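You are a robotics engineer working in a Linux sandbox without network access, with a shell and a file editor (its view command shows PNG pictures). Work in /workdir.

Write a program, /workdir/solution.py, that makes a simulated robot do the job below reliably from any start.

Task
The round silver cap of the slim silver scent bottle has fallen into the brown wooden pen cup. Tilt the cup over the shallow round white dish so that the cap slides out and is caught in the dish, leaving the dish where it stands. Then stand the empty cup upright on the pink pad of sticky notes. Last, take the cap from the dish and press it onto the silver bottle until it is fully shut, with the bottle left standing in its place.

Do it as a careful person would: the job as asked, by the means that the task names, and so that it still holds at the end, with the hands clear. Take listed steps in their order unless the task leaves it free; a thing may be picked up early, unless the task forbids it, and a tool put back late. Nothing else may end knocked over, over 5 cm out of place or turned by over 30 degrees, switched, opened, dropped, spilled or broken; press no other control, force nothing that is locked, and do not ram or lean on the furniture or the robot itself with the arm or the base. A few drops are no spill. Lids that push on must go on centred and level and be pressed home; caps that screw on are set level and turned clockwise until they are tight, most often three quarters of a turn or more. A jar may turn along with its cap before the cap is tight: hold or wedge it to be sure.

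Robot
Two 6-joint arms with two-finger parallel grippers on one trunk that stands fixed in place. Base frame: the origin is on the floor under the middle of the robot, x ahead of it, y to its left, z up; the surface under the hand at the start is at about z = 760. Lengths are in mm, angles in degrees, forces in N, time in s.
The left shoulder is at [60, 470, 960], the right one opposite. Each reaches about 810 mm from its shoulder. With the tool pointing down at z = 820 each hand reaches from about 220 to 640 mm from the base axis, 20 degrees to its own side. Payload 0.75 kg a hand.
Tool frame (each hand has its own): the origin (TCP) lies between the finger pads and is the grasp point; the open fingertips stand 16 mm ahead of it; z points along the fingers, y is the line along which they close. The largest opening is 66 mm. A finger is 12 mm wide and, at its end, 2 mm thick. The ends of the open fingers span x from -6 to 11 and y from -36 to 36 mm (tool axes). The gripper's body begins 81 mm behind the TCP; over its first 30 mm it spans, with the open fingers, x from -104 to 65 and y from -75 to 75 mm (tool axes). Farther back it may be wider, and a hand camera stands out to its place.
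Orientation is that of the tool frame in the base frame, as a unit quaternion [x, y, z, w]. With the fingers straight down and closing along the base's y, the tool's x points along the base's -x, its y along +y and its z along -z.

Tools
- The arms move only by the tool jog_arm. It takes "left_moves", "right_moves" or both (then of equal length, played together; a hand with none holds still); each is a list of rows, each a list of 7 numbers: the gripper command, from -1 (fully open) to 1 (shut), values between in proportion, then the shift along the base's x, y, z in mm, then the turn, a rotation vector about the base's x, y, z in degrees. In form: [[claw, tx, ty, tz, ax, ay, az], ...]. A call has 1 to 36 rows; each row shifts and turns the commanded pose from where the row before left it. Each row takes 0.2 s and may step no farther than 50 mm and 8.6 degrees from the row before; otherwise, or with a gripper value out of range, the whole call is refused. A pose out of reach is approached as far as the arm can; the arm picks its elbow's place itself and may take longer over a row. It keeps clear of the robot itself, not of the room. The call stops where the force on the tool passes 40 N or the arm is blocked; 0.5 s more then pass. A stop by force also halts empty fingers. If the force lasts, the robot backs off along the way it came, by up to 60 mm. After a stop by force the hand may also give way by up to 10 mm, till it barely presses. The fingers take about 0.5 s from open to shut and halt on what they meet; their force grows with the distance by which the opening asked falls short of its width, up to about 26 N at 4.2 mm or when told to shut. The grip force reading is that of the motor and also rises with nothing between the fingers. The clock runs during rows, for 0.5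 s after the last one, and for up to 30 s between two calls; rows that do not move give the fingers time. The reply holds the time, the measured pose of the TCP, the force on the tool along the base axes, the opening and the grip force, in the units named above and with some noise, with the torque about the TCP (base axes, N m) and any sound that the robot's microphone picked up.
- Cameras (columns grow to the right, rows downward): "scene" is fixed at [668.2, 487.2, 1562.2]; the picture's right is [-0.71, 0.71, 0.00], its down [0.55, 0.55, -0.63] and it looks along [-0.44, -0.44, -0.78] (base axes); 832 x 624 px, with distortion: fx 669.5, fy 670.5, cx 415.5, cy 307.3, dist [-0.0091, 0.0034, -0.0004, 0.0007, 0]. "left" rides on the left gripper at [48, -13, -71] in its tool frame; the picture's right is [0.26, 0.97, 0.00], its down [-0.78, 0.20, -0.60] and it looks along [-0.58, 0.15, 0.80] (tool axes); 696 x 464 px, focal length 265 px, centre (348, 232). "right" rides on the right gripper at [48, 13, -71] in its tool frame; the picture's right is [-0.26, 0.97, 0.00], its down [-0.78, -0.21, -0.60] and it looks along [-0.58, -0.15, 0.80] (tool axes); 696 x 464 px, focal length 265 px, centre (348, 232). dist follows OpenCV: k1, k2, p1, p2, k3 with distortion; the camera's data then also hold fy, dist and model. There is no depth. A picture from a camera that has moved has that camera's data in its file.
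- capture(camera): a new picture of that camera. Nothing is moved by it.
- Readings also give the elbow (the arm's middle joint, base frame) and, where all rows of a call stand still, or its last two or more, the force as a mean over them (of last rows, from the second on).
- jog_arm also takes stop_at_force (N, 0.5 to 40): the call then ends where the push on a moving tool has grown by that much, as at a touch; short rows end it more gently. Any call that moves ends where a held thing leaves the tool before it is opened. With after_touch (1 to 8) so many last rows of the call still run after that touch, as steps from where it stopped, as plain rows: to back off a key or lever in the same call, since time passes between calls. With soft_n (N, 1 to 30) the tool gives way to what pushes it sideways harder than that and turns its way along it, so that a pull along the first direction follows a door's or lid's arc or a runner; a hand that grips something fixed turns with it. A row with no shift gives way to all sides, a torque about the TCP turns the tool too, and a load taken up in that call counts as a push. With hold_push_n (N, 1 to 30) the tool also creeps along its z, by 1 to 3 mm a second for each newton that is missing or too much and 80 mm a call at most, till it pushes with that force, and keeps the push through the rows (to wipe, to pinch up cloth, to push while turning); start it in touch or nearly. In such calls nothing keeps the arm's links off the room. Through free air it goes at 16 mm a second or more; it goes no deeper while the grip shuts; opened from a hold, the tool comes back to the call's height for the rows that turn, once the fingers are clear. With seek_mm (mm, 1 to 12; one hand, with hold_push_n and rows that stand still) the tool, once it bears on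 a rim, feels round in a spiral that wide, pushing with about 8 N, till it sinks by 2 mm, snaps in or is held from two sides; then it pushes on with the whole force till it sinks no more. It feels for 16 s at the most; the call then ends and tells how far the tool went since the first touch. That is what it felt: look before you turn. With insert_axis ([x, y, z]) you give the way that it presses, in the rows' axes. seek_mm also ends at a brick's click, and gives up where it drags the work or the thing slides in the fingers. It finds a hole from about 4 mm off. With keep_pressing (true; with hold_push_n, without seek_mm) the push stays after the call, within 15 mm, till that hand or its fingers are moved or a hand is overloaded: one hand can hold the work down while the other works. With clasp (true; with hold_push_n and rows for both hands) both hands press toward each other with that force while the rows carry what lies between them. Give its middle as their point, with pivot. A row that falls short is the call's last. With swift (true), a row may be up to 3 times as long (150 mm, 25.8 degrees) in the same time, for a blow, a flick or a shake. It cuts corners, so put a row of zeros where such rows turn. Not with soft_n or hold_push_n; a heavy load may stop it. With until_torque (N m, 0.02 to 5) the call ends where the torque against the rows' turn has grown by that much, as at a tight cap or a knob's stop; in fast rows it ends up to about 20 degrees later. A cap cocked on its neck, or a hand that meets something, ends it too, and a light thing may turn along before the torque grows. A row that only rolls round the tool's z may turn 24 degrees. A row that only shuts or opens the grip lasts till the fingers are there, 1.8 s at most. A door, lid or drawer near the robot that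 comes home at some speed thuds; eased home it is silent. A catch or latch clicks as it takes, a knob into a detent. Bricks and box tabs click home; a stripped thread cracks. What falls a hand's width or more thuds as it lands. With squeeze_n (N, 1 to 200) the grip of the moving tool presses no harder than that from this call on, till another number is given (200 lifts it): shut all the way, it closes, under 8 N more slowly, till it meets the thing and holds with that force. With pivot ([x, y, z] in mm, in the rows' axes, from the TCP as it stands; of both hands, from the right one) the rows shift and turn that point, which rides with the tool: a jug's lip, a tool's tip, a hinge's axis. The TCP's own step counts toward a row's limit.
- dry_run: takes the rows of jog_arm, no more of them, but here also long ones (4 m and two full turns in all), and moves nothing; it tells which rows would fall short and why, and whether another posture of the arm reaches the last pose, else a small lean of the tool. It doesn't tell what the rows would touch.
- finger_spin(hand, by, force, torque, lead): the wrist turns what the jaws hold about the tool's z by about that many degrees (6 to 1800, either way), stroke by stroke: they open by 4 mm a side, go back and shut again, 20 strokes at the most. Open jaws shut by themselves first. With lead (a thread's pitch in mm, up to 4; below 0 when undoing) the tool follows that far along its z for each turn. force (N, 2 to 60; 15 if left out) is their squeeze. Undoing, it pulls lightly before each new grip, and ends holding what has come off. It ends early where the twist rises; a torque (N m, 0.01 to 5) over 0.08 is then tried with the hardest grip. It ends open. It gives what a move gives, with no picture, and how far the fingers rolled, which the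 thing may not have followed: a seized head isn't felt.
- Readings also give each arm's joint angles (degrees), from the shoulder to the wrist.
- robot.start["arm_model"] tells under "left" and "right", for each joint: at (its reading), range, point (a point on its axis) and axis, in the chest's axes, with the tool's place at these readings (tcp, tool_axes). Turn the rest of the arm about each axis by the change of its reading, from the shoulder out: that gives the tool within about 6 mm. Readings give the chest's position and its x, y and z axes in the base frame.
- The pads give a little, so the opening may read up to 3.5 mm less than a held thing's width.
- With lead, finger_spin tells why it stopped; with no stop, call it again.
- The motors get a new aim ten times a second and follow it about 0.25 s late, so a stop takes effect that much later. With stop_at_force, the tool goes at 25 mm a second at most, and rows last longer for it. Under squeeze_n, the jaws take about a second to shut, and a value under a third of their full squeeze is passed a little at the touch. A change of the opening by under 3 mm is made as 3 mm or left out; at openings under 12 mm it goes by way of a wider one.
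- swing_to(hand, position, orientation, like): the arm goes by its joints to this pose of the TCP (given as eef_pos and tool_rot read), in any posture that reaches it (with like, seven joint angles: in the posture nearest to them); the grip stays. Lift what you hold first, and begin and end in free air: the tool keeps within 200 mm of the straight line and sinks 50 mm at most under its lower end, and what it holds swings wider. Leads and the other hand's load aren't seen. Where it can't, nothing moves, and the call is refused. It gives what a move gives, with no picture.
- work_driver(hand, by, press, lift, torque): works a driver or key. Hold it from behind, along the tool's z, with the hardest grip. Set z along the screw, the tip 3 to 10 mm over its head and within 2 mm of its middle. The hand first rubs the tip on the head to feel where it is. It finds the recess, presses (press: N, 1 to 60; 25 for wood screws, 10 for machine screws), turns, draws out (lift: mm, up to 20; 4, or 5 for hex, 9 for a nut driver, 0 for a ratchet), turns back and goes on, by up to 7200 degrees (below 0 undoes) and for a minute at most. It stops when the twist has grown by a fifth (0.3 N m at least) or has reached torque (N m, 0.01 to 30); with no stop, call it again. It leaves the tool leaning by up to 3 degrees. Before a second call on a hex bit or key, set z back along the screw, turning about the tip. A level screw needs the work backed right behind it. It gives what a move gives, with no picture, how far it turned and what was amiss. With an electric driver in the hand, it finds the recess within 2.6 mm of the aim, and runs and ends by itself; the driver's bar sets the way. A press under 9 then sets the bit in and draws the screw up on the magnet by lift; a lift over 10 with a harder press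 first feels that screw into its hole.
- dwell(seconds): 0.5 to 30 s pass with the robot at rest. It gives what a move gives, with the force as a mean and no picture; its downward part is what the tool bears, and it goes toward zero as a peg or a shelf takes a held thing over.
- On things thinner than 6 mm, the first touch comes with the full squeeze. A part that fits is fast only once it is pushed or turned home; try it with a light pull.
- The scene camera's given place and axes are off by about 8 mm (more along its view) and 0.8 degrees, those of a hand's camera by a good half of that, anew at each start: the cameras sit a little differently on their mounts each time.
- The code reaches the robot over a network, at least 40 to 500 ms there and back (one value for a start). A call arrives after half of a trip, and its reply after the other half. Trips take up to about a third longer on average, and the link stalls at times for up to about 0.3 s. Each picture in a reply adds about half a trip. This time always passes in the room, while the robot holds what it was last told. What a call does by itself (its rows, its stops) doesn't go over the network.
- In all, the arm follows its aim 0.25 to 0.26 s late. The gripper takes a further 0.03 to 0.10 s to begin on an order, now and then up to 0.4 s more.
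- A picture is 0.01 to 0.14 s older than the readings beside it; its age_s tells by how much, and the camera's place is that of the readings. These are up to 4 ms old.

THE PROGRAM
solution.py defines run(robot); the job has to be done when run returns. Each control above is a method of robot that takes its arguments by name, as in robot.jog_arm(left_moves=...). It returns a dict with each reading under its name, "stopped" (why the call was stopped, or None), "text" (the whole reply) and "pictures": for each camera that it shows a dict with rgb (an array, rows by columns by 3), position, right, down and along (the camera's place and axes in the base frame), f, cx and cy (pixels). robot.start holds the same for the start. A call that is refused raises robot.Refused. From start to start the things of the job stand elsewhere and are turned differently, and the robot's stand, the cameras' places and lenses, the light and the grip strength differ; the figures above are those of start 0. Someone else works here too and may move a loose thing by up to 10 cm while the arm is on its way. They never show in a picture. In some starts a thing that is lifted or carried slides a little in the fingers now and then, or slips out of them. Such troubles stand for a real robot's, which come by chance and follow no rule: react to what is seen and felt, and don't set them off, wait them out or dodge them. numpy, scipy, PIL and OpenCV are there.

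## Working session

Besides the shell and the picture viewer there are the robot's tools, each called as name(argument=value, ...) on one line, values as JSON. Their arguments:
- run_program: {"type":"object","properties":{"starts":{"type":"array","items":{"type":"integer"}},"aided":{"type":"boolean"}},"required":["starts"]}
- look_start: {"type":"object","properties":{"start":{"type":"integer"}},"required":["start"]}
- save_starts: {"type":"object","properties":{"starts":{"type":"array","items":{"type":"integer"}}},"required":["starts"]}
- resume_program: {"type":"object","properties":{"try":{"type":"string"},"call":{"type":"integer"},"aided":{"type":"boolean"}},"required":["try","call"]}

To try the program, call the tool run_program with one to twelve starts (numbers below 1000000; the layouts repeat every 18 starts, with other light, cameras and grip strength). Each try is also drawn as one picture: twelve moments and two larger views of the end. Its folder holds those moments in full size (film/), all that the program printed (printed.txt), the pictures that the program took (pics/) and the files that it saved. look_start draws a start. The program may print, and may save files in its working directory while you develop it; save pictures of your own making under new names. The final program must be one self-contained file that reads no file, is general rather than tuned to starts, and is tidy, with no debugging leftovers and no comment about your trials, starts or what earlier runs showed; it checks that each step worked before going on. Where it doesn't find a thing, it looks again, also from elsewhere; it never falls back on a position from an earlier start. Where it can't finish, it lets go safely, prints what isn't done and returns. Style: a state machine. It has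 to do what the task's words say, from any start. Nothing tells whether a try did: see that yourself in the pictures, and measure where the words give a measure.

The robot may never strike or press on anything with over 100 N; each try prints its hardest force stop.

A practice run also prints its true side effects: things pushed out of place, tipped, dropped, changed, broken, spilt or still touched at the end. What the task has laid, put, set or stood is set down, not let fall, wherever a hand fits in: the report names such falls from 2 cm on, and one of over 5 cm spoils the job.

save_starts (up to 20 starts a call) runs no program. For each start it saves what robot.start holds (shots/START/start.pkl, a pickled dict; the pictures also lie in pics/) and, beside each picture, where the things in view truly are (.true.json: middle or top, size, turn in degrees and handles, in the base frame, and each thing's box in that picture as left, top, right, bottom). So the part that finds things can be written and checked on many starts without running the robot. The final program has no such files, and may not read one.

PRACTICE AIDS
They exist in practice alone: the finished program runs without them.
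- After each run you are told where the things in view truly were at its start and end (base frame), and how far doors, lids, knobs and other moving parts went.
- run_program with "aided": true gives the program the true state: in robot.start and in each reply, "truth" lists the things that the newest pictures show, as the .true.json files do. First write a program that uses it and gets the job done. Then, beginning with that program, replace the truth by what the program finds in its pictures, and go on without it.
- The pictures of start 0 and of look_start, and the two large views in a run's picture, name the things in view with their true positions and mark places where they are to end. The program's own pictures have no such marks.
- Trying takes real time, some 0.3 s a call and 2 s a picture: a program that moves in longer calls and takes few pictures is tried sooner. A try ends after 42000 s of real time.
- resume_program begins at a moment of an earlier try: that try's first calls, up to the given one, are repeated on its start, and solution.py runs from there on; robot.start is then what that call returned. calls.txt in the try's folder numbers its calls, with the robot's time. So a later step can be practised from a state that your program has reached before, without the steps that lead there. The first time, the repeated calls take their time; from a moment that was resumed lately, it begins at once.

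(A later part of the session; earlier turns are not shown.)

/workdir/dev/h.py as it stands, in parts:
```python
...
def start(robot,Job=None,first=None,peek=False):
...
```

View /workdir/tmp/s403.png

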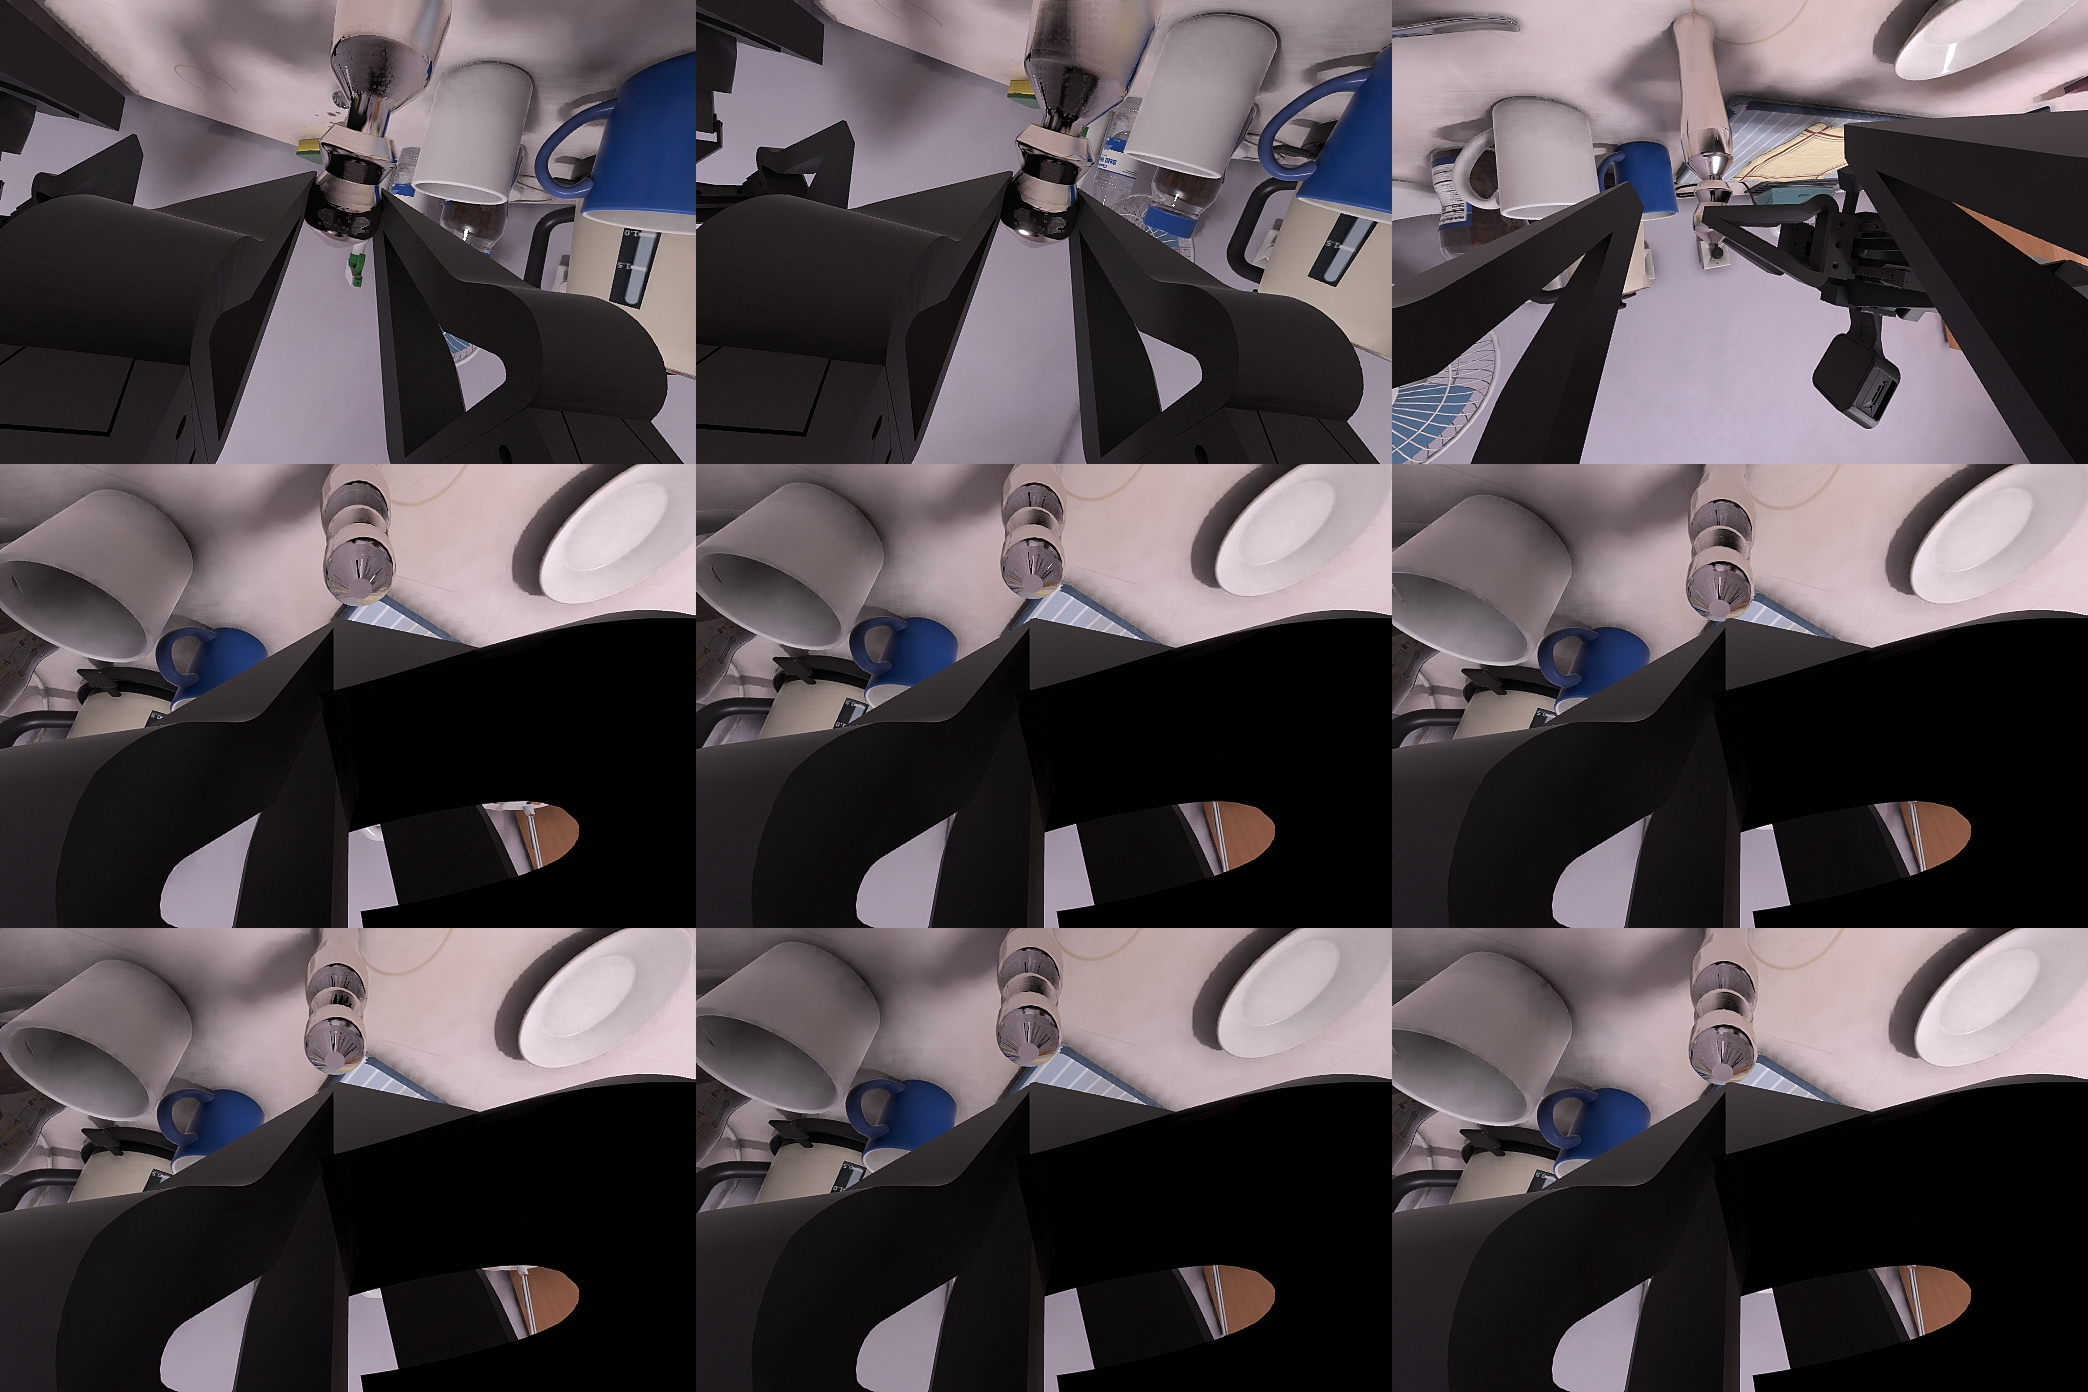

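View /workdir/runs/055_start403/film.png

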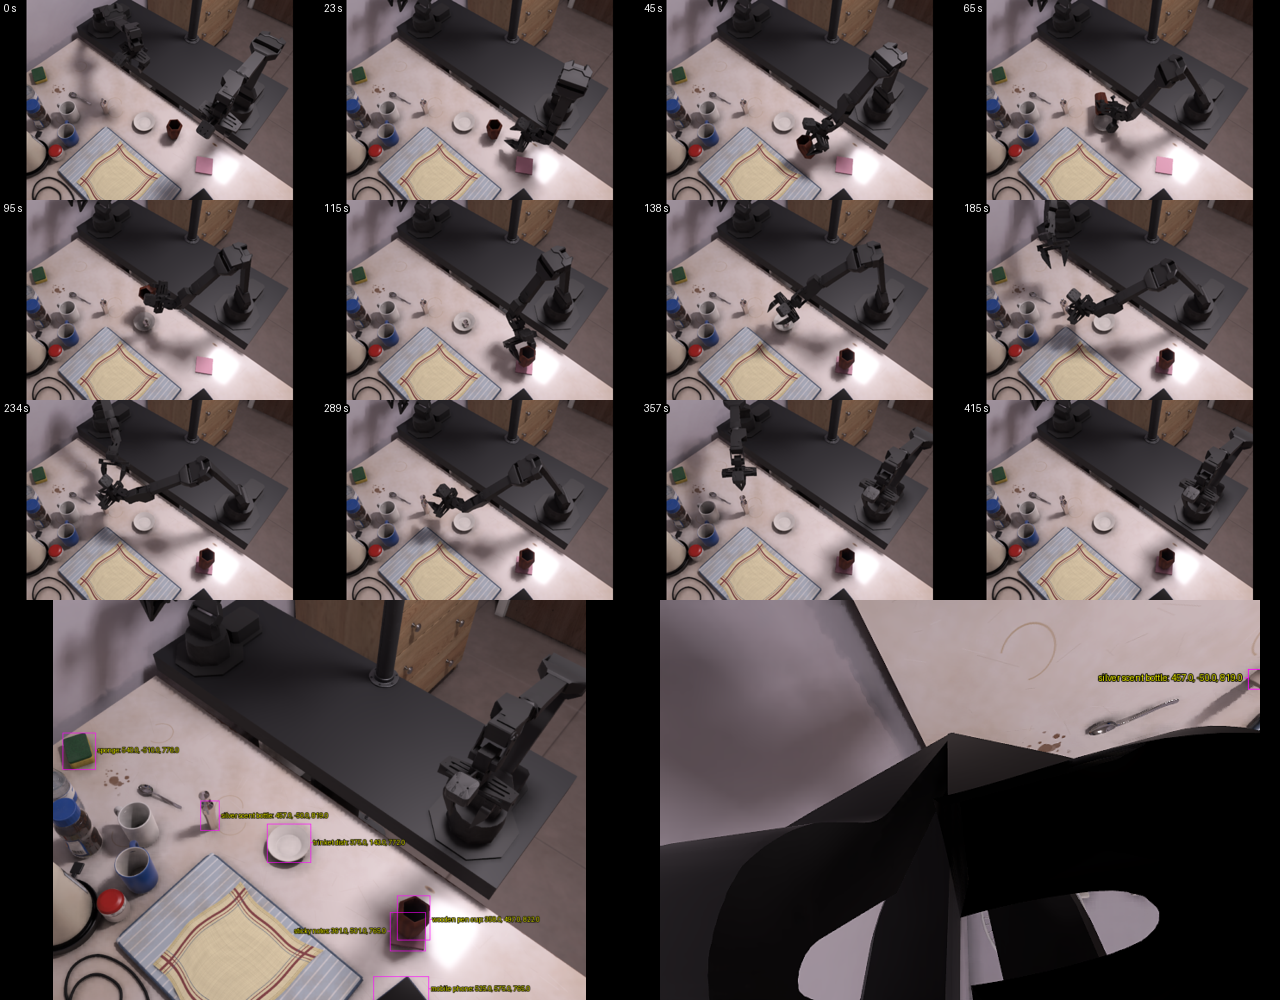

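```bash
cd /workdir; cat > dev/peek.py <<'E'
def run(robot):
    print(robot.start["text"][:200].replace("\n"," | "))
    for cam in ("right","left"):
        r=robot.capture(camera=cam)
        t=r.get("truth")
        items=t if isinstance(t,list) else [dict(name=k,**v) if isinstance(v,dict) else (k,v) for k,v in t.items()]
        for e in items:
            if "silver" in str(e): print(cam,str(e)[:300])
E
cp dev/peek.py solution.py; sed -n 190,200p runs/055_start403/calls.txt; sed -n 243,254p runs/055_start403/calls.txt; grep -n "def heard" -A8 src/d_arm.py; grep -n "def creep" -A22 src/d_arm.py; grep -n "sound" src/*.py
```

```text
190 304.9 s jog_arm
191 306.5 s jog_arm
192 306.6 s capture
193 316.1 s jog_arm
194 316.1 s capture
195 317.5 s jog_arm
196 317.5 s capture
197 318.7 s jog_arm
198 319.4 s jog_arm
199 320.2 s jog_arm
200 321.0 s jog_arm
243 354.6 s jog_arm
244 355.4 s jog_arm
245 356.8 s jog_arm
246 356.8 s capture
247 365.0 s jog_arm
248 365.8 s jog_arm
249 365.9 s capture
250 367.0 s jog_arm
251 367.9 s jog_arm
252 368.0 s capture
253 369.1 s jog_arm
254 369.9 s jog_arm
298:    def heard(self, sound):
299-        return any(sound in each for each in self.sounds)
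300-
301-    def picture(self, camera):
302-        return self.ask("capture", camera=camera)["pictures"][camera]
303-
304-
239:    def creep(self, shift, spin=(0, 0, 0)):
240-        """A small step of the command as it stands."""
241-        tool = self.tool
242-        self.command(self.line(shifted(turned(tool, turn(spin), tool[:3, 3]), shift))[-1] + self.lead)
243-
244-    def command(self, posture):
245-        """Sets the joints' commands near where they are, and notes how far the joints lag behind."""
246-        frames = [self.forward(self.joints + self.lead)]
247-        frames += straight(frames[0], self.forward(posture), 30)
248-        stopped = self.send([np.concatenate(difference(a, b)) for a, b in zip(frames, frames[1:])])
249-        self.lead = self.in_band(posture - self.joints)
250-        if stopped:
251-            raise Setback(f"the {self.name} arm was stopped in a small step")
252-
253-    def grip(self, opening, **options):
254-        self.claw = 1 - opening / 33
255-        self.send([np.zeros(6)] * 3, **options)
256-
257-    def look(self):
258-        view = View(self.rig.picture(self.name))
259-        tool = self.tool
260-        view.camera = tool @ self.mount @ inverse(tool) @ view.camera
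261-        for wedge in Fingers(self.opening).wedges:
src/d_arm.py:279:        self.robot, self.readings, self.sounds = robot, robot.start, []
src/d_arm.py:290:        self.sounds += re.findall(r"heard: *(.*)", reply["text"])
src/d_arm.py:298:    def heard(self, sound):
src/d_arm.py:299:        return any(sound in each for each in self.sounds)
```

resume_program(try="055_start403", call=301, aided=true)

```text
start 403: the program ran to its end; ended at 408 s after 2 calls; force stops 0; side effects: none; picture: runs/056_start403/film.png
truly, at the start (base frame, mm): wooden pen cup middle [330.0, 295.0, 812.0], turned 45.0 degrees; trinket dish middle [375.0, 143.0, 772.0], turned -117.0 degrees; sticky notes middle [361.0, 501.0, 765.0], turned 121.0 degrees; silver scent bottle middle [456.0, -53.0, 819.0], turned 171.0 degrees; mobile phone middle [525.0, 575.0, 765.0], turned 76.0 degrees; power bank middle [515.0, 675.0, 771.0], turned 108.0 degrees; teaspoon middle [490.0, -220.0, 767.0], turned -78.0 degrees; mug middle [595.0, -180.0, 807.0], turned -80.0 degrees; grey lead plug middle [641.0, 538.0, 763.0], turned 113.0 degrees
truly, at the end (base frame, mm): wooden pen cup middle [358.0, 497.0, 822.0], turned -177.0 degrees; trinket dish middle [375.0, 143.0, 772.0], turned -117.0 degrees; sticky notes middle [361.0, 501.0, 765.0], turned 121.0 degrees; silver scent bottle middle [457.0, -50.0, 819.0], turned 179.0 degrees; silver bottle cap middle [457.0, -50.0, 887.0], turned 172.0 degrees; mug middle [595.0, -180.0, 807.0], turned -80.0 degrees; teaspoon middle [490.0, -220.0, 767.0], turned -78.0 degrees; mug middle [665.0, -80.0, 807.0], turned -125.0 degrees; lid middle [705.0, -250.0, 913.0], turned 35.0 degrees; coffee jar middle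 [705.0, -250.0, 841.0], turned 35.0 degrees; dial middle [765.0, -50.0, 808.0], turned to 0.0 degrees (shut 0.0, open 355.0); kitchen timer middle [765.0, -50.0, 777.0], turned -90.0 degrees; kettle switch middle [763.0, -188.0, 798.0], turned to 0.0 degrees (shut 0.0, open 14.0); water bottle middle [670.0, -360.0, 866.0], turned -90.0 degrees; creased handkerchief middle [668.0, 247.0, 777.0], its own corners [[526.0, 385.0, 778.0], [528.0, 126.0, 780.0], [793.0, 120.0, 777.0], [791.0, 379.0, 781.0]], 100% lying open; table ironing board middle [665.0, 250.0, 768.0], turned -90.0 degrees
truly, parts that move: kitchen scale tare button slides from 0 (shut) to 2 (open) mm: -0 at the start, -0 to -0 on the way, -0 at the end; dial turns from 0 (shut) to 355 (open) degrees: 0 at the start, 0 to 0 on the way, 0 at the end; kettle lid turns from 0 (shut) to 82 (open) degrees: -0 at the start, -0 to -0 on the way, -0 at the end; kettle switch turns from 0 (shut) to 14 (open) degrees: 0 at the start, 0 to 0 on the way, 0 at the end; iron heat dial turns from 0 (shut) to 270 (open) degrees: 0 at the start, 0 to 0 on the way, 0 at the end
time: 407.3 | left_eef_pos: [212.5, 472.3, 1056.3] | left_tool_rot: [-0.004, 0.987, 0.003, 0.159] | left_force: [7.7, 3.0, 6.1] | left_torque: [0.03, -0.37, -0.02] | left_gripper_width: 45.1 | left_grip_force: 0.
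right {'name': 'silver scent bottle', 'centre': [457.0, -50.0, 819.0], 'size': [35.0, 35.0, 118.0], 'yaw': 179.0, 'tilt': 0, 'foot_top_z': [760.0, 878.0]}
right {'name': 'silver bottle cap', 'centre': [457.0, -50.0, 887.0], 'size': [25.0, 25.0, 38.0], 'yaw': 172.0, 'tilt': 0, 'foot_top_z': [868.0, 906.0]}
left {'name': 'silver scent bottle', 'centre': [457.0, -50.0, 819.0], 'size': [35.0, 35.0, 118.0], 'yaw': 179.0, 'tilt': 0, 'foot_top_z': [760.0, 878.0]}
left {'name': 'silver bottle cap', 'centre': [457.0, -50.0, 887.0], 'size': [25.0, 25.0, 38.0], 'yaw': 172.0, 'tilt': 0, 'foot_top_z': [868.0, 906.0]}
```

```bash
cd /workdir; for s in 312 313 314 315; do echo == $s; grep -E "capped|push|lift" runs/054_start$s/dbg.txt | cut -c1-150; done | head -120; grep -n "def cap_press" -B3 -A32 src/f_plans.py; grep -n "def over_cap" -A10 src/f_plans.py
```

```text
== 312
-- lift_cap_off 120 235.0
164 capped <0.88/1.00 [ 398.7 -130.5  760.1] h-54 t1> | [  0.   0. 108.] t0 b0
167 capped <0.83/0.98 [ 399.7 -131.1  760.5] h-71 t1> | [  0.   0. 108.] t0 b0
169 capped <0.82/0.93 [ 400.  -131.4  759.9] h-80 t1> | [  0.   0. 108.] t0 b0
171 push [ 0.7 -0.7  3.8] [2.3, 2.6, 6.6] | [  0.   0. 108.] t0 b0
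172 push [ 0.4 -0.2  2.2] [2.9, 1.9, 6.8] | [  0.   0. 108.] t0 b0
173 push [ 0.3 -0.3  1.3] [7.4, 6.8, 10.0] | [  0.   0. 108.] t0 b0
174 push [0.6 0.4 1. ] [9.0, 7.9, 12.8] | [  0.   0. 108.] t0 b0
175 push [0.9 0.8 1. ] [12.0, 10.3, 16.4] | [  0.   1. 108.] t0 b0
176 push [1.1 1.  1.3] [11.4, 9.1, 18.2] | [  0.   1. 108.] t1 b1
177 push [0.9 0.8 1.3] [11.6, 9.1, 18.9] | [  0.   1. 108.] t1 b0
178 push [1.1 1.  1.3] [11.0, 9.8, 21.8] | [  0.   1. 108.] t1 b1
179 push [0.7 0.4 1.1] [9.4, 8.2, 22.5] | [  0.   1. 107.] t1 b0
180 push [0.9 0.7 1.1] [10.0, 7.7, 23.7] | [  0.   1. 107.] t1 b0
181 push [0.9 0.4 0.2] [9.8, 8.8, 24.9] | [  0.   1. 107.] t1 b0
182 lift [ 0.6 -0.   0.2] [4.7, 2.7, 16.2] | [  0.   0. 107.] t0 b0
183 lift [-0.9 -0.8  0.3] [-1.3, -3.0, 11.6] | [  0.   0. 107.] t1 b0
184 lift [-2.9 -2.2  0.3] [-8.1, -9.9, 5.6] | [ -1.  -1. 107.] t2 b1
185 lift [-2.9 -2.1  0.3] [-12.8, -12.2, 0.9] | [ -1.  -1. 107.] t2 b1
186 lift [-3.3 -2.2  0.3] [-14.4, -13.5, -2.2] | [ -2.  -1. 107.] t2 b2
187 lift [-1.9 -1.1  3.5] [-13.7, -13.5, -5.0] | [  0.   0. 107.] t1 b1
188 lift [-1.2  0.2  7.6] [-15.1, -13.7, -3.9] | [  0.   1. 107.] t0 b0
== 313
205 capped <0.86/0.99 [448.2 -42.  764.4] h-64 t4> | [  0.   1. 108.] t0 b0
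208 capped <0.91/0.97 [449.  -42.3 763.4] h-70 t4> | [  0.   1. 108.] t0 b0
211 capped <0.86/0.96 [449.7 -42.7 763.4] h-72 t4> | [  0.   1. 108.] t0 b0
217 push [-0.5 -0.9  4.3] [-11.7, -12.4, -0.9] | [  0.   1. 108.] t0 b0
218 push [-0.1 -0.5  4.3] [-7.4, -8.2, 1.2] | [  0.   1. 108.] t0 b0
219 push [0.3 0.2 2.4] [-6.4, -7.5, 1.7] | [  0.   1. 108.] t0 b0
220 push [1.4 1.1 2.5] [1.9, 0.8, 5.5] | [  0.   1. 108.] t0 b0
221 push [1.8 1.5 0.9] [2.9, 3.3, 5.9] | [  0.   1. 108.] t0 b0
222 push [ 2.4  2.  -0.4] [10.7, 10.0, 10.6] | [  0.   0. 108.] t1 b0
223 push [ 1.4  1.4 -0.6] [12.2, 12.6, 12.4] | [  0.   1. 107.] t1 b0
224 push [ 0.5  0.8 -0.9] [12.9, 13.0, 12.6] | [ -1.   1. 107.] t2 b0
225 push [ 0.5  1.2 -1. ] [12.0, 12.7, 14.3] | [ -1.   1. 107.] t2 b0
226 push [-0.6  0.8 -1.4] [10.6, 12.6, 14.5] | [ -1.   0. 107.] t4 b0
227 push [ 0.4  0.4 -1.7] [12.1, 11.7, 15.3] | [ -1.   0. 106.] t2 b0
228 lift [ 0.1  0.  -1.6] [3.7, 5.0, 8.7] | [ -1.   0. 107.] t2 b0
229 lift [-1.5 -1.9 -1.5] [-7.1, -7.6, 2.8] | [ -2.  -1. 107.] t3 b1
230 lift [-2.6 -2.8 -1.3] [-13.1, -15.2, -1.4] | [ -2.  -2. 107.] t2 b2
231 lift [-2.  -1.8 -0.4] [-14.4, -15.4, -3.7] | [  1.   1. 107.] t1 b1
232 lift [-0.7 -0.6  4.7] [-14.2, -16.5, -2.4] | [  0.   0. 107.] t0 b0
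== 314
150 capped <0.82/1.00 [437.3 -67.8 758.9] h85 t2> | [  0.   0. 108.] t0 b0
153 capped <0.82/0.98 [438.  -66.1 757.8] h86 t1> | [  0.   0. 108.] t0 b0
155 capped <0.79/0.98 [437.1 -66.4 757.4] h68 t2> | [  0.   0. 108.] t0 b0
157 push [-0.2 -0.6  2.9] [3.7, 3.6, 5.6] | [  0.   0. 108.] t0 b0
158 push [-0.3  0.1  2.1] [3.3, 3.3, 6.7] | [  0.   0. 108.] t0 b0
159 push [0.7 1.1 2. ] [5.3, 4.7, 9.7] | [  1.   1. 108.] t1 b1
160 push [1.3 1.9 1.7] [9.8, 12.1, 14.4] | [  1.   1. 108.] t1 b1
161 push [1.  1.6 1.6] [11.3, 12.0, 14.5] | [  1.   1. 108.] t1 b1
162 push [0.9 1.5 1.5] [9.3, 11.5, 15.5] | [  1.   1. 108.] t1 b1
163 push [0.4 0.9 1.4] [10.7, 11.7, 17.7] | [  1.   1. 108.] t1 b0
164 push [0.3 0.8 1.4] [10.3, 10.6, 17.1] | [  1.   1. 108.] t1 b0
165 push [0.1 0.2 1.4] [8.9, 11.3, 17.8] | [  0.   1. 107.] t0 b0
166 push [ 0.2 -0.1  1.3] [9.6, 10.7, 19.8] | [  1.   1. 107.] t1 b0
167 push [0.4 0.1 0.5] [8.0, 8.9, 18.9] | [  1.   1. 107.] t0 b0
168 lift [ 0.  -0.3  0.4] [0.7, 1.9, 15.0] | [  0.   0. 107.] t0 b0
169 lift [-1.  -1.1  0.6] [-4.0, -3.7, 9.8] | [  0.   0. 107.] t0 b0
170 lift [-2.5 -2.6  0.7] [-9.3, -9.3, 5.8] | [ -1.  -1. 107.] t1 b1
171 lift [-2.2 -2.4  0.8] [-12.1, -12.3, 2.8] | [ -1.  -1. 107.] t1 b1
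172 lift [-1.9 -2.   0.9] [-12.5, -14.4, 0.6] | [  0.  -1. 107.] t1 b1
173 lift [-1.8 -2.   1. ] [-12.9, -16.3, -2.7] | [  0.   0. 107.] t0 b0
174 lift [-1.1 -1.2  4.2] [-15.0, -15.1, -3.7] | [  0.   0. 107.] t0 b0
== 315
128 capped <0.88/1.00 [ 473.7 -139.9  760.2] h-44 t1> | [  0.   0. 108.] t0 b0
130 capped <0.82/1.00 [ 473.6 -140.5  760.6] h-32 t1> | [  0.   0. 108.] t0 b0
132 capped <0.80/0.97 [ 473.4 -141.   761.2] h-30 t1> | [  0.   0. 108.] t0 b0
134 push [0.  0.4 3.5] [3.9, 3.0, 6.2] | [  0.   0. 108.] t0 b0
135 push [-0.3  0.1  2. ] [4.4, 2.9, 6.8] | [  0.   0. 108.] t0 b0
136 push [ 0.   0.4 -0.1] [3.5, 2.7, 6.9] | [  0.   0. 108.] t0 b0
137 push [-0.3 -0.  -1.2] [4.9, 2.2, 6.4] | [  0.   0. 108.] t0 b0
138 push [ 0.3  0.7 -1.5] [7.3, 5.8, 10.7] | [  0.   1. 108.] t0 b0
139 push [ 1.3  1.3 -1.6] [11.8, 8.6, 13.5] | [  1.   1. 108.] t0 b1
140 push [ 1.4  1.4 -1.7] [12.9, 9.0, 15.5] | [  1.   1. 108.] t0 b1
141 push [ 0.3  0.4 -3. ] [10.1, 8.4, 15.6] | [  0.   0. 106.] t2 b1
142 lift [-0.1  0.1 -3.1] [6.1, 5.2, 12.4] | [  0.   1. 106.] t0 b0
143 lift [-1.1 -0.6 -3.1] [-3.7, -3.4, 5.2] | [ -1.   0. 106.] t1 b0
144 lift [-3.  -2.2 -2.7] [-10.8, -8.0, 1.2] | [ -1.  -1. 107.] t1 b1
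145 lift [-3.  -2.2  0.4] [-16.6, -12.5, -3.9] | [ -1.   0. 107.] t1 b1
146 lift [-1.5 -0.7  4.1] [-16.1, -13.0, -2.9] | [  0.   0. 107.] t0 b0
349-    return pose(carry(bottle, UP * (CAPPED.height + height)) - axes @ [4.5, 0, 16], axes)
350-
351-
352:def cap_press(arm, room, bottle):
353-    """How to come down on the cap with the shut fingertips, as steeply as the arm can."""
354-    moves = []
355-    for pitch in (86, 78, 70, 62, 54):
356-        axes = aim(arm.radial(bottle[:3, 3]), pitch)
357-        frames = [over_cap(bottle, axes, height) for height in (40, 20, 0, -30)]
358-        move = feasible(arm, room, frames, 0, touching=[CAPPED], least=3)
359-        if move:
360-            move.merit += 0.3 * pitch
361-            moves.append(move)
362-    return best_of(moves)
363-
364-
347:def over_cap(bottle, axes, height):
348-    """The tool's pose at which the shut fingertips are at a height over the middle of the cap on the bottle."""
349-    return pose(carry(bottle, UP * (CAPPED.height + height)) - axes @ [4.5, 0, 16], axes)
350-
351-
352-def cap_press(arm, room, bottle):
353-    """How to come down on the cap with the shut fingertips, as steeply as the arm can."""
354-    moves = []
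355-    for pitch in (86, 78, 70, 62, 54):
356-        axes = aim(arm.radial(bottle[:3, 3]), pitch)
357-        frames = [over_cap(bottle, axes, height) for height in (40, 20, 0, -30)]
```

resume_program(try="055_start403", call=196, aided=true)

```text
start 403: the program ran to its end; ended at 318 s after 2 calls; force stops 0; side effects: none; picture: runs/057_start403/film.png
truly, at the start (base frame, mm): wooden pen cup middle [330.0, 295.0, 812.0], turned 45.0 degrees; trinket dish middle [375.0, 143.0, 772.0], turned -117.0 degrees; sticky notes middle [361.0, 501.0, 765.0], turned 121.0 degrees; silver scent bottle middle [456.0, -53.0, 819.0], turned 171.0 degrees; mobile phone middle [525.0, 575.0, 765.0], turned 76.0 degrees; power bank middle [515.0, 675.0, 771.0], turned 108.0 degrees; teaspoon middle [490.0, -220.0, 767.0], turned -78.0 degrees; mug middle [595.0, -180.0, 807.0], turned -80.0 degrees; grey lead plug middle [641.0, 538.0, 763.0], turned 113.0 degrees
truly, at the end (base frame, mm): wooden pen cup middle [358.0, 497.0, 822.0], turned -177.0 degrees; trinket dish middle [375.0, 143.0, 772.0], turned -117.0 degrees; sticky notes middle [361.0, 501.0, 765.0], turned 121.0 degrees; silver scent bottle middle [452.0, -50.0, 819.0], turned 176.0 degrees; silver bottle cap middle [452.0, -50.0, 887.0], turned 171.0 degrees; mug middle [595.0, -180.0, 807.0], turned -80.0 degrees; teaspoon middle [490.0, -220.0, 767.0], turned -78.0 degrees; mug middle [665.0, -80.0, 807.0], turned -125.0 degrees; lid middle [705.0, -250.0, 913.0], turned 35.0 degrees; coffee jar middle [705.0, -250.0, 841.0], turned 35.0 degrees; dial middle [765.0, -50.0, 808.0], turned to 0.0 degrees (shut 0.0, open 355.0); kitchen timer middle [765.0, -50.0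, 777.0], turned -90.0 degrees; kettle switch middle [763.0, -188.0, 798.0], turned to 0.0 degrees (shut 0.0, open 14.0); water bottle middle [670.0, -360.0, 866.0], turned -90.0 degrees; creased handkerchief middle [668.0, 247.0, 777.0], its own corners [[526.0, 385.0, 778.0], [528.0, 126.0, 780.0], [793.0, 120.0, 777.0], [791.0, 379.0, 781.0]], 100% lying open; table ironing board middle [665.0, 250.0, 768.0], turned -90.0 degrees
truly, parts that move: kitchen scale tare button slides from 0 (shut) to 2 (open) mm: -0 at the start, -0 to -0 on the way, -0 at the end; dial turns from 0 (shut) to 355 (open) degrees: 0 at the start, 0 to 0 on the way, 0 at the end; kettle lid turns from 0 (shut) to 82 (open) degrees: -0 at the start, -0 to -0 on the way, -0 at the end; kettle switch turns from 0 (shut) to 14 (open) degrees: 0 at the start, 0 to 0 on the way, 0 at the end; iron heat dial turns from 0 (shut) to 270 (open) degrees: 0 at the start, 0 to 0 on the way, 0 at the end
taken
right {'name': 'silver scent bottle', 'centre': [452.0, -50.0, 819.0], 'size': [35.0, 35.0, 118.0], 'yaw': 176.0, 'tilt': 0, 'foot_top_z': [760.0, 878.0]}
right {'name': 'silver bottle cap', 'centre': [452.0, -50.0, 887.0], 'size': [25.0, 25.0, 38.0], 'yaw': 171.0, 'tilt': 0, 'foot_top_z': [868.0, 906.0]}
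left {'name': 'silver scent bottle', 'centre': [452.0, -50.0, 819.0], 'size': [35.0, 35.0, 118.0], 'yaw': 176.0, 'tilt': 0, 'foot_top_z': [760.0, 878.0]}
left {'name': 'silver bottle cap', 'centre': [452.0, -50.0, 887.0], 'size': [25.0, 25.0, 38.0], 'yaw': 171.0, 'tilt': 0, 'foot_top_z': [868.0, 906.0]}
```

```bash
cd /workdir; cat src/d_arm.py
```

```text
# ---------------------------------------------------------------- the arms

class Setback(Exception):
    """A step did not go as planned."""


def block(xs, ys, zs, spacing=20.0):
    lines = [np.linspace(a, b, 1 + math.ceil(abs(b - a) / spacing)) for a, b in (xs, ys, zs)]
    return np.array(list(itertools.product(*lines)))


def straight(start, end, pace=15.0):
    """Poses along a straight move, without the first; pace is the mm from one to the next."""
    shift, spin = difference(start, end)
    count = max(1, math.ceil(max(size(shift), 4 * size(spin)) / pace))
    return [pose(start[:3, 3] + shift * k / count, turn(spin * k / count) @ start[:3, :3])
            for k in range(1, count + 1)]


def blend(start, end, pace=2.5):
    """Postures along an even move of all joints, without the first."""
    count = max(1, math.ceil(np.abs((end - start) * [1, 1, 1, 0.4, 0.6, 0.4]).max() / pace))
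    return [start + (end - start) * k / count for k in range(1, count + 1)]


class Chain:
    """An arm's geometry. A posture is: waist, shoulder, elbow, forearm roll, wrist, tool roll.
    The elbow stays well bent, because near full stretch its friction reads as a large force."""
    UPPER, FOREARM, HAND, CROOK = 305.94, 300.0, 200.0, 11.31
    LOW = np.array([-170, -99, 44, -168, -100, -168])
    HIGH = np.array([170, 65, 170, 168, 120, 168])

    def __init__(self, name):
        self.name, self.sign = name, -1 if name == "left" else 1
        self.shoulder = np.array([60.0, -470.0 * self.sign, 960.0])
        self.blocks = [block((-31, 31), (-68, 68), (-105, -72)), block((-104, -50), (-23, 23), (-125, -88), 12),
                       block((42, 65), (4 * self.sign, 26 * self.sign), (-90, -68)),
                       block((-25, 25), (-35, 35), (-225, -125), 25)]
        self.body = np.vstack(self.blocks)

    def links(self, posture):
        """The elbow, the wrist and the tool's pose."""
        waist = about_z(self.sign * posture[0])
        forearm = waist @ about_y(posture[1] + posture[2])
        elbow = self.shoulder + waist @ about_y(posture[1] + self.CROOK)[:, 2] * self.UPPER
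        wrist = elbow + forearm[:, 2] * self.FOREARM
        axes = forearm @ about_z(self.sign * posture[3]) @ about_y(posture[4]) @ about_z(self.sign * posture[5])
        return elbow, wrist, pose(wrist + axes[:, 2] * self.HAND, axes)

    def forward(self, posture):
        return self.links(posture)[2]

    def postures(self, frame, spare=0.0):
        """The postures that reach a pose with at least spare degrees left to every limit."""
        reach = frame[:3, 3] - frame[:3, 2] * self.HAND - self.shoulder
        cosine = (reach @ reach - self.UPPER ** 2 - self.FOREARM ** 2) / (2 * self.UPPER * self.FOREARM)
        if abs(cosine) > 1:
            return []
        bend = math.acos(cosine)
        upper = math.degrees(math.atan2(math.hypot(reach[0], reach[1]), reach[2])
                             - math.atan2(self.FOREARM * math.sin(bend), self.UPPER + self.FOREARM * cosine))
        waist, bend = heading_of(reach), math.degrees(bend)
        hand = (about_z(waist) @ about_y(upper + bend)).T @ frame[:3, :3]
        wrist = math.degrees(math.acos(min(1.0, max(-1.0, hand[2, 2]))))
        roll, spin = heading_of(hand[:, 2]), heading_of((-hand[2, 0], hand[2, 1]))
        found = [np.array([self.sign * waist, upper - self.CROOK, bend + self.CROOK, self.sign * wrap(roll + flip),
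                           wrist * side, self.sign * wrap(spin + flip)]) for flip, side in ((0, 1), (180, -1))]
        return [posture for posture in found if self.leeway(posture) >= spare]

    def leeway(self, posture):
        return min((posture - self.LOW).min(), (self.HIGH - posture).min())

    def posture(self, frame, near, spare=0.0):
        return min(self.postures(frame, spare), key=lambda found: np.abs(found - near).sum(), default=None)

    def trace(self, frames, start, spare=0.0):
        """The postures along a run of poses, or None where the arm cannot follow it smoothly."""
        path = [start]
        for frame in frames:
            posture = self.posture(frame, path[-1], spare)
            if posture is None or np.abs(posture - path[-1]).max() > 50:
                return None
            path.append(posture)
        return path[1:]

    def balls(self, posture):
        """Balls that cover the forearm and the hand, with some room to spare."""
        elbow, wrist, tool = self.links(posture)
        hand = [((0, 0, -10), 50), ((0, 40, -80), 70), ((0, -40, -80), 70), ((-70, 0, -105), 60),
                ((50, 13 * self.sign, -80), 50), ((0, 0, -150), 70)]
        forearm = [(place, 70) for place in np.linspace(wrist, elbow, 5)]
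        return [(carry(tool, place), radius) for place, radius in hand] + forearm

    def radial(self, point):
        return heading_of(point - self.shoulder)


class Arm(Chain):
    """Moves an arm. Friction leaves each joint a dead band, so the commands lead the motion."""
    HALF_BAND = np.array([0.1, 1.22, 0.38, 0.1, 0.2, 0.1])
    STRAIGHT_WRIST = 8.0

    def __init__(self, rig, name):
        super().__init__(name)
        self.rig, self.claw, self.lead = rig, -1.0, np.zeros(6)
        self.mount, self.load = np.eye(4), None

    def reading(self, name):
        return self.rig.readings[f"{self.name}_{name}"]

    @property
    def tool(self):
        return pose(self.reading("eef_pos"), Rotation.from_quat(self.reading("tool_rot")).as_matrix())

    @property
    def held(self):
        return self.tool @ self.load.frame

    @property
    def opening(self):
        return self.reading("gripper_width")

    @property
    def joints(self):
        coarse = np.delete(np.array(self.reading("joint angles"), float), 2)
        fine = self.posture(self.tool, coarse, -30)
        return coarse if fine is None or np.abs(fine - coarse).max() > 4 else fine

    def parts(self):
        """Sets of points whose hulls cover the arm and what it holds."""
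        elbow, wrist, tool = self.links(self.joints)
        cube = block(*[(-40, 40)] * 3, 80)
        limbs = [np.vstack([cube + a, cube + b]) for a, b in ((self.shoulder, elbow), (elbow, wrist))]
        hand = [*self.blocks, *Fingers(self.opening).wedges, *([self.load.points] if self.load else [])]
        return limbs + [carry(tool, points) for points in hand]

    def in_band(self, lead):
        return np.clip(lead, -self.HALF_BAND, self.HALF_BAND)

    def send(self, rows, **options):
        rows = [[float(value) for value in (self.claw, *row)] for row in rows]
        return self.rig.call("jog_arm", **{self.name + "_moves": rows}, **options)

    def drive(self, path, **options):
        """Runs through postures that lie close together. Gives the reason if it was stopped."""
        here = self.joints
        frames = [self.forward(here + self.lead)]
        for before, after in zip([here, *path], path):
            self.lead = self.in_band(self.lead + 8 * (after - before))
            frames += straight(frames[-1], self.forward(after + self.lead), 30)
        rows = [np.concatenate(difference(a, b)) for a, b in zip(frames, frames[1:])]
        for first in range(0, len(rows), 36):
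            stopped = self.send(rows[first:first + 36], **options)
            if stopped:
                return stopped
        return None

    def swing(self, posture):
        frame, lead = self.forward(posture), np.sign(posture - self.joints) * self.HALF_BAND
        stopped = self.rig.call("swing_to", hand=self.name, position=frame[:3, 3].tolist(),
                                orientation=Rotation.from_matrix(frame[:3, :3]).as_quat().tolist(),
                                like=np.insert(posture, 2, 0).tolist())
        self.lead = lead
        return stopped

    def run(self, path):
        """Follows a path of postures, and swings by the joints where the wrist is nearly straight."""
        bent = [self.is_bent(before, after) for before, after in zip([self.joints, *path], path)]
        first = 0
        while first < len(path):
            end = next((k for k in range(first, len(path)) if bent[k] != bent[first]), len(path))
            if bent[first]:
                stopped = self.drive(path[first:end])
            else:
                end, stopped = self.swing_along(path, first, min(end, first + 10))
            if stopped:
                raise Setback(f"the {self.name} arm was stopped ({stopped})")
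            if size(self.tool[:3, 3] - self.forward(path[end - 1])[:3, 3]) > 45:
                raise Setback(f"the {self.name} arm fell short of its aim")
            first = end

    def swing_along(self, path, first, end):
        """Swings to the posture before end, or to one near it if that is refused."""
        for other in (end, end + 2, end + 4, end - 2, end + 7):
            if first < other <= len(path):
                with contextlib.suppress(Setback):
                    return other, self.swing(path[other - 1])
        return end, self.drive(path[first:end])

    def is_bent(self, before, after):
        return before[4] * after[4] > 0 and min(abs(before[4]), abs(after[4])) > self.STRAIGHT_WRIST

    def line(self, frame, pace=15.0):
        path = self.trace(straight(self.tool, frame, pace), self.joints, -4)
        if path is None:
            raise Setback(f"the {self.name} arm cannot make a straight move")
        return path

    def move(self, frame, pace=15.0, within=None):
        """Goes straight to a pose; with within, it then corrects until it is that near."""
        stopped = self.drive(self.line(frame, pace))
        if stopped:
            raise Setback(f"the {self.name} arm was stopped ({stopped})")
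        if within:
            self.settle(frame, within)

    def lower(self, frame):
        """Goes slowly towards a pose, and stops at a touch. Friction may hold it up early, so it tries again."""
        for force in (13, 16, 20):
            self.drive(self.line(frame, 3), stop_at_force=force)
            if self.tool[2, 3] < frame[2, 3] + 5:
                return

    def settle(self, frame, within):
        for _ in range(8):
            shift, spin = difference(self.tool, frame)
            if size(shift) < within and size(spin) < 1.2 + within / 2:
                return
            self.nudge(0.85 * shift, 0.85 * spin)

    def nudge(self, shift, spin):
        """A small step that puts place before turn, and spares the sticky shoulder if it can."""
        here = self.joints
        start, weights = self.forward(here), np.array([1, 1, 1, 0.7, 0.7, 0.7])
        slopes = np.array([np.concatenate(difference(start, self.forward(here + step))) * 100 * weights
                           for step in np.eye(6) / 100]).T
        for damping in (0.05, 1e4):
            step = np.linalg.solve(slopes.T @ slopes + np.diag([0.05, damping, 0.05, 0.05, 0.05, 0.05]),
                                   slopes.T @ (np.r_[shift, spin] * weights))
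            if abs(step[1]) > 0.3:
                break
        self.command(here + step + self.in_band(self.lead + 8 * step))

    def brace(self, frame):
        """Takes up the dead bands on the side of a coming move to a pose."""
        here = self.joints
        self.command(here + 0.9 * self.in_band(8 * (self.line(frame)[-1] - here)))

    def creep(self, shift, spin=(0, 0, 0)):
        """A small step of the command as it stands."""
        tool = self.tool
        self.command(self.line(shifted(turned(tool, turn(spin), tool[:3, 3]), shift))[-1] + self.lead)

    def command(self, posture):
        """Sets the joints' commands near where they are, and notes how far the joints lag behind."""
        frames = [self.forward(self.joints + self.lead)]
        frames += straight(frames[0], self.forward(posture), 30)
        stopped = self.send([np.concatenate(difference(a, b)) for a, b in zip(frames, frames[1:])])
        self.lead = self.in_band(posture - self.joints)
        if stopped:
            raise Setback(f"the {self.name} arm was stopped in a small step")

    def grip(self, opening, **options):
        self.claw = 1 - opening / 33
        self.send([np.zeros(6)] * 3, **options)

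    def look(self):
        view = View(self.rig.picture(self.name))
        tool = self.tool
        view.camera = tool @ self.mount @ inverse(tool) @ view.camera
        for wedge in Fingers(self.opening).wedges:
            view.hide(carry(tool, wedge))
        return view

    def calibrate(self):
        """Finds how the camera sits on its mount from where it shows the fingers."""
        view, tool, fingers = View(self.rig.picture(self.name)), self.tool, Fingers(self.opening)
        seeds = [shifted(tool, depth * unit(tool[:3, 3] - view.eye)) for depth in range(-9, 10, 3)]
        fits = [refine([view], fingers, seed, Prior(tool, 5, 0.5)) for seed in sweep(view, fingers, seeds, 35, 3)]
        best = max(fits, key=lambda fit: view.agreement(fingers, fit)[0])
        self.mount = inverse(best) @ tool
        note("mount", view.agreement(fingers, best)[0], self.mount[:3, 3])


class Rig:
    """The robot and its latest readings."""

    def __init__(self, robot):
        self.robot, self.readings, self.sounds = robot, robot.start, []
        self.arms = [Arm(self, "left"), Arm(self, "right")]

    def other(self, arm):
        return self.arms[arm is self.arms[0]]

    def ask(self, control, **arguments):
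        try:
            reply = getattr(self.robot, control)(**arguments)
        except self.robot.Refused as refusal:
            raise Setback(f"{control} was refused ({refusal})") from refusal
        self.sounds += re.findall(r"heard: *(.*)", reply["text"])
        return reply

    def call(self, control, **arguments):
        """Moves the robot. Gives the reason if it was stopped."""
        self.readings = self.ask(control, **arguments)
        return self.readings["stopped"]

    def heard(self, sound):
        return any(sound in each for each in self.sounds)

    def picture(self, camera):
        return self.ask("capture", camera=camera)["pictures"][camera]
```

```bash
cd /workdir; cat dev/lib.py; ls dev; cat runs/055_start403/pics/003_right.json; cat dev/build.py; cat dev/sq.py; cat dev/ed.py
```

```text
import sys,glob,pickle,json,types,time,os
import numpy as np, cv2
np.set_printoptions(suppress=True,linewidth=200,precision=2)
def source(): return ''.join(open(f).read() for f in sorted(glob.glob('/workdir/src/[a-z]_*.py')))
S=types.ModuleType('S'); exec(compile(source(),'src','exec'),S.__dict__); S.note=lambda *a:None
globals().update({k:v for k,v in S.__dict__.items() if not k.startswith('__')})
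def rundir(run):
    r,_,s=str(run).partition('_'); return glob.glob(f'/workdir/runs/{int(r):03d}_'+(f'start{s}' if s else '*'))[0]
from spy import Spy,read_log
def load(run):
    d=rundir(run)
    return read_log(d+'/log.pks') if os.path.exists(d+'/log.pks') else pickle.load(open(d+'/log.pkl','rb'))
def shot(s):
    d=pickle.load(open(f'/workdir/shots/{s}/start.pkl','rb'))
    return d,{t['name']:t for c in('left','right','scene') for t in json.load(open(f'/workdir/shots/{s}/pics/000_{c}.true.json'))['things']}
S_NAMES=S.NAMES if hasattr(S,'NAMES') else None
NAMES=dict(cup='wooden pen cup',dish='trinket dish',pad='sticky notes',bottle='silver scent bottle',cap='silver bottle cap')
def tpose(t): return pose([*t['centre'][:2],t['foot_top_z'][0]],about_z(t['yaw']))
def draw(view,items,at=None,z=3,w=400,h=400,text='',gamma=1):
    im=np.clip(255*(view.image[:,:,::-1]/255)**gamma,0,255).astype(np.uint8); im[view.free==0]//=2
    c=view.pixels(np.array(at,float)) if at is not None else np.array(im.shape[1::-1])/2
    o=np.array([w/2,h/2])-c*z; im=cv2.warpAffine(im,np.c_[np.eye(2)*z,o],(w,h),flags=cv2.INTER_CUBIC)
    for k,(sh,f) in enumerate(items):
        _,u,_=view.outline(sh,f)
        for a in u[view.shows(u)]: cv2.circle(im,tuple(((a*z+o)*16).astype(int)),14,[(0,255,0),(0,0,255),(255,128,0),(0,255,255)][k%4],-1,cv2.LINE_AA,4)
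    cv2.putText(im,text,(4,16),0,.5,(0,255,255),1,cv2.LINE_AA); return im
def sheet(ims,cols,path='/workdir/tmp/m.png'):
    ims=list(ims)
    while len(ims)%cols: ims.append(np.zeros_like(ims[0]))
    cv2.imwrite(path,np.vstack([np.hstack(ims[i:i+cols]) for i in range(0,len(ims),cols)]))
def tool_of(read,h): return pose(read[h+'_eef_pos'],Rotation.from_quat(read[h+'_tool_rot']).as_matrix())
def mount_of(start,h):
    v=View(start['pictures'][h]); T=tool_of(start,h); F=Fingers(start[h+'_gripper_width'])
    pr=Prior(T,5,.5); best=None
    for c in sweep(v,F,[shifted(T,d*unit(T[:3,3]-v.eye)) for d in(-10,-6,-3,0,3,6,10)],35,3):
        c=refine([v],F,c,pr); a=v.agreement(F,c)[0]
        if best is None or a>best[0]: best=(a,c)
    return T,best[1],best[0]
def hand_view(l,corr):
    h=l['cam']; T=tool_of(l['read'],h); v=View(l['pic']); v.camera=T@corr@inverse(T)@v.camera
    for w in Fingers(l['read'][h+'_gripper_width']).wedges: v.hide(carry(T,w))
    return v
__pycache__
ba.py
boxpnp.py
build.py
e1.py
e10.py
e11.py
e12.py
e13.py
e14.py
e15.py
e16.py
e17.py
e18.py
e19.py
e2.py
e20.py
e21.py
e22.py
e23.py
e3.py
e30.py
e31.py
e32.py
e33.py
e4.py
e5.py
e6.py
e7.py
e8.py
e9.py
e90.py
e91.py
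e92.py
e93.py
e94.py
ed.py
experiments.py
g1.py
g2.py
g3.py
g4.py
g5.py
g6.py
g7.py
geo.py
h.py
lib.py
mkcap.py
mkcup.py
mkset.py
mont.py
parked.py
peek.py
sm.py
spy.py
sq.py
stub.py
t1.py
t10.py
t11.py
t12.py
t13.py
t14.py
t15.py
t16.py
t17.py
t18.py
t19.py
t2.py
t20.py
t21.py
t22.py
t23.py
t24.py
t25.py
t26.py
t27.py
t28.py
t29.py
t3.py
t30.py
t31.py
t32.py
t33.py
t34.py
t35.py
t36.py
t37.py
t38.py
t4.py
t40.py
t41.py
t42.py
t43.py
t44.py
t45.py
t46.py
t47.py
t48.py
t49.py
t5.py
t50.py
t51.py
t52.py
t53.py
t54.py
t55.py
t56.py
t57.py
t58.py
t59.py
t6.py
t60.py
t61.py
t62.py
t63.py
t64.py
t65.py
t66.py
t67.py
t68.py
t69.py
t7.py
t70.py
t71.py
t72.py
t73.py
t74.py
t75.py
t76.py
t8.py
t80.py
t81.py
t82.py
t83.py
t84.py
t85.py
t86.py
t87.py
t88.py
t89.py
t9.py
t90.py
t91.py
t92.py
t93.py
t94.py
t95.py
t96.py
t97.py
t98.py
t99.py
xlib.py
{"position": [242.4, 31.5, 1094.5], "right": [0.2548, 0.9667, -0.024], "down": [0.7821, -0.1915, 0.593], "along": [0.5687, -0.1699, -0.8049], "f": 265.1, "cx": 348.0, "cy": 232.0, "age_s": 0.041}"""Builds the self-contained solution from src/."""
import glob,re,sys
parts=[open(f).read().strip('\n') for f in sorted(glob.glob('/workdir/src/[a-z]_*.py'))]
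text='\n\n\n'.join(parts)+'\n'
text=''.join(ln for ln in text.splitlines(True) if not ln.strip().startswith('note('))
assert 'note(' not in text
compile(text,'solution','exec')
for k,ln in enumerate(text.splitlines()):
    if len(ln)>120: print('long',k+1,len(ln),ln.strip()[:60])
open(sys.argv[1] if len(sys.argv)>1 else '/workdir/tmp/final.py','w').write(text)
print(len(text.splitlines()),'lines')
"""One line per try: state visits that exceed one, snap, final cap height, weakest figures."""
import re,sys,glob,collections
for d in sorted(glob.glob(f'/workdir/runs/{int(sys.argv[1]):03d}_start*')):
    t=open(d+'/dbg.txt').read(); c=collections.Counter(re.findall(r'^-- (\w+)',t,re.M))
    low=lambda k:min(map(float,re.findall(rf'^\d+ {k} <([-\d.]+)',t,re.M)),default=9)
    print(d[-3:],*[f'{k}{v}' for k,v in c.items() if v>1 or k in('lay_cap','put_cap_back','put_cup_down','search_table')],'snap' if 'snap' in t else 'NOSNAP',
      'pur',*re.findall(r'purchase (\S+)',t),'| cap',low('cap'),'bot',low('bottle'),'post',low('post'),'cpd',low('capped'),*re.findall(r"moved (\['.*?\])",t))
def sub(path,a,b):
    path='/workdir/'+path; s=open(path).read(); assert s.count(a)==1,(path,s.count(a),a); open(path,'w').write(s.replace(a,b))
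def between(path,a,b,new):
    path='/workdir/'+path; s=open(path).read(); assert s.count(a)==1,(path,s.count(a),a); i=s.index(a); j=s.index(b,i+len(a)) if b else len(s); open(path,'w').write(s[:i]+new+s[j:])
```

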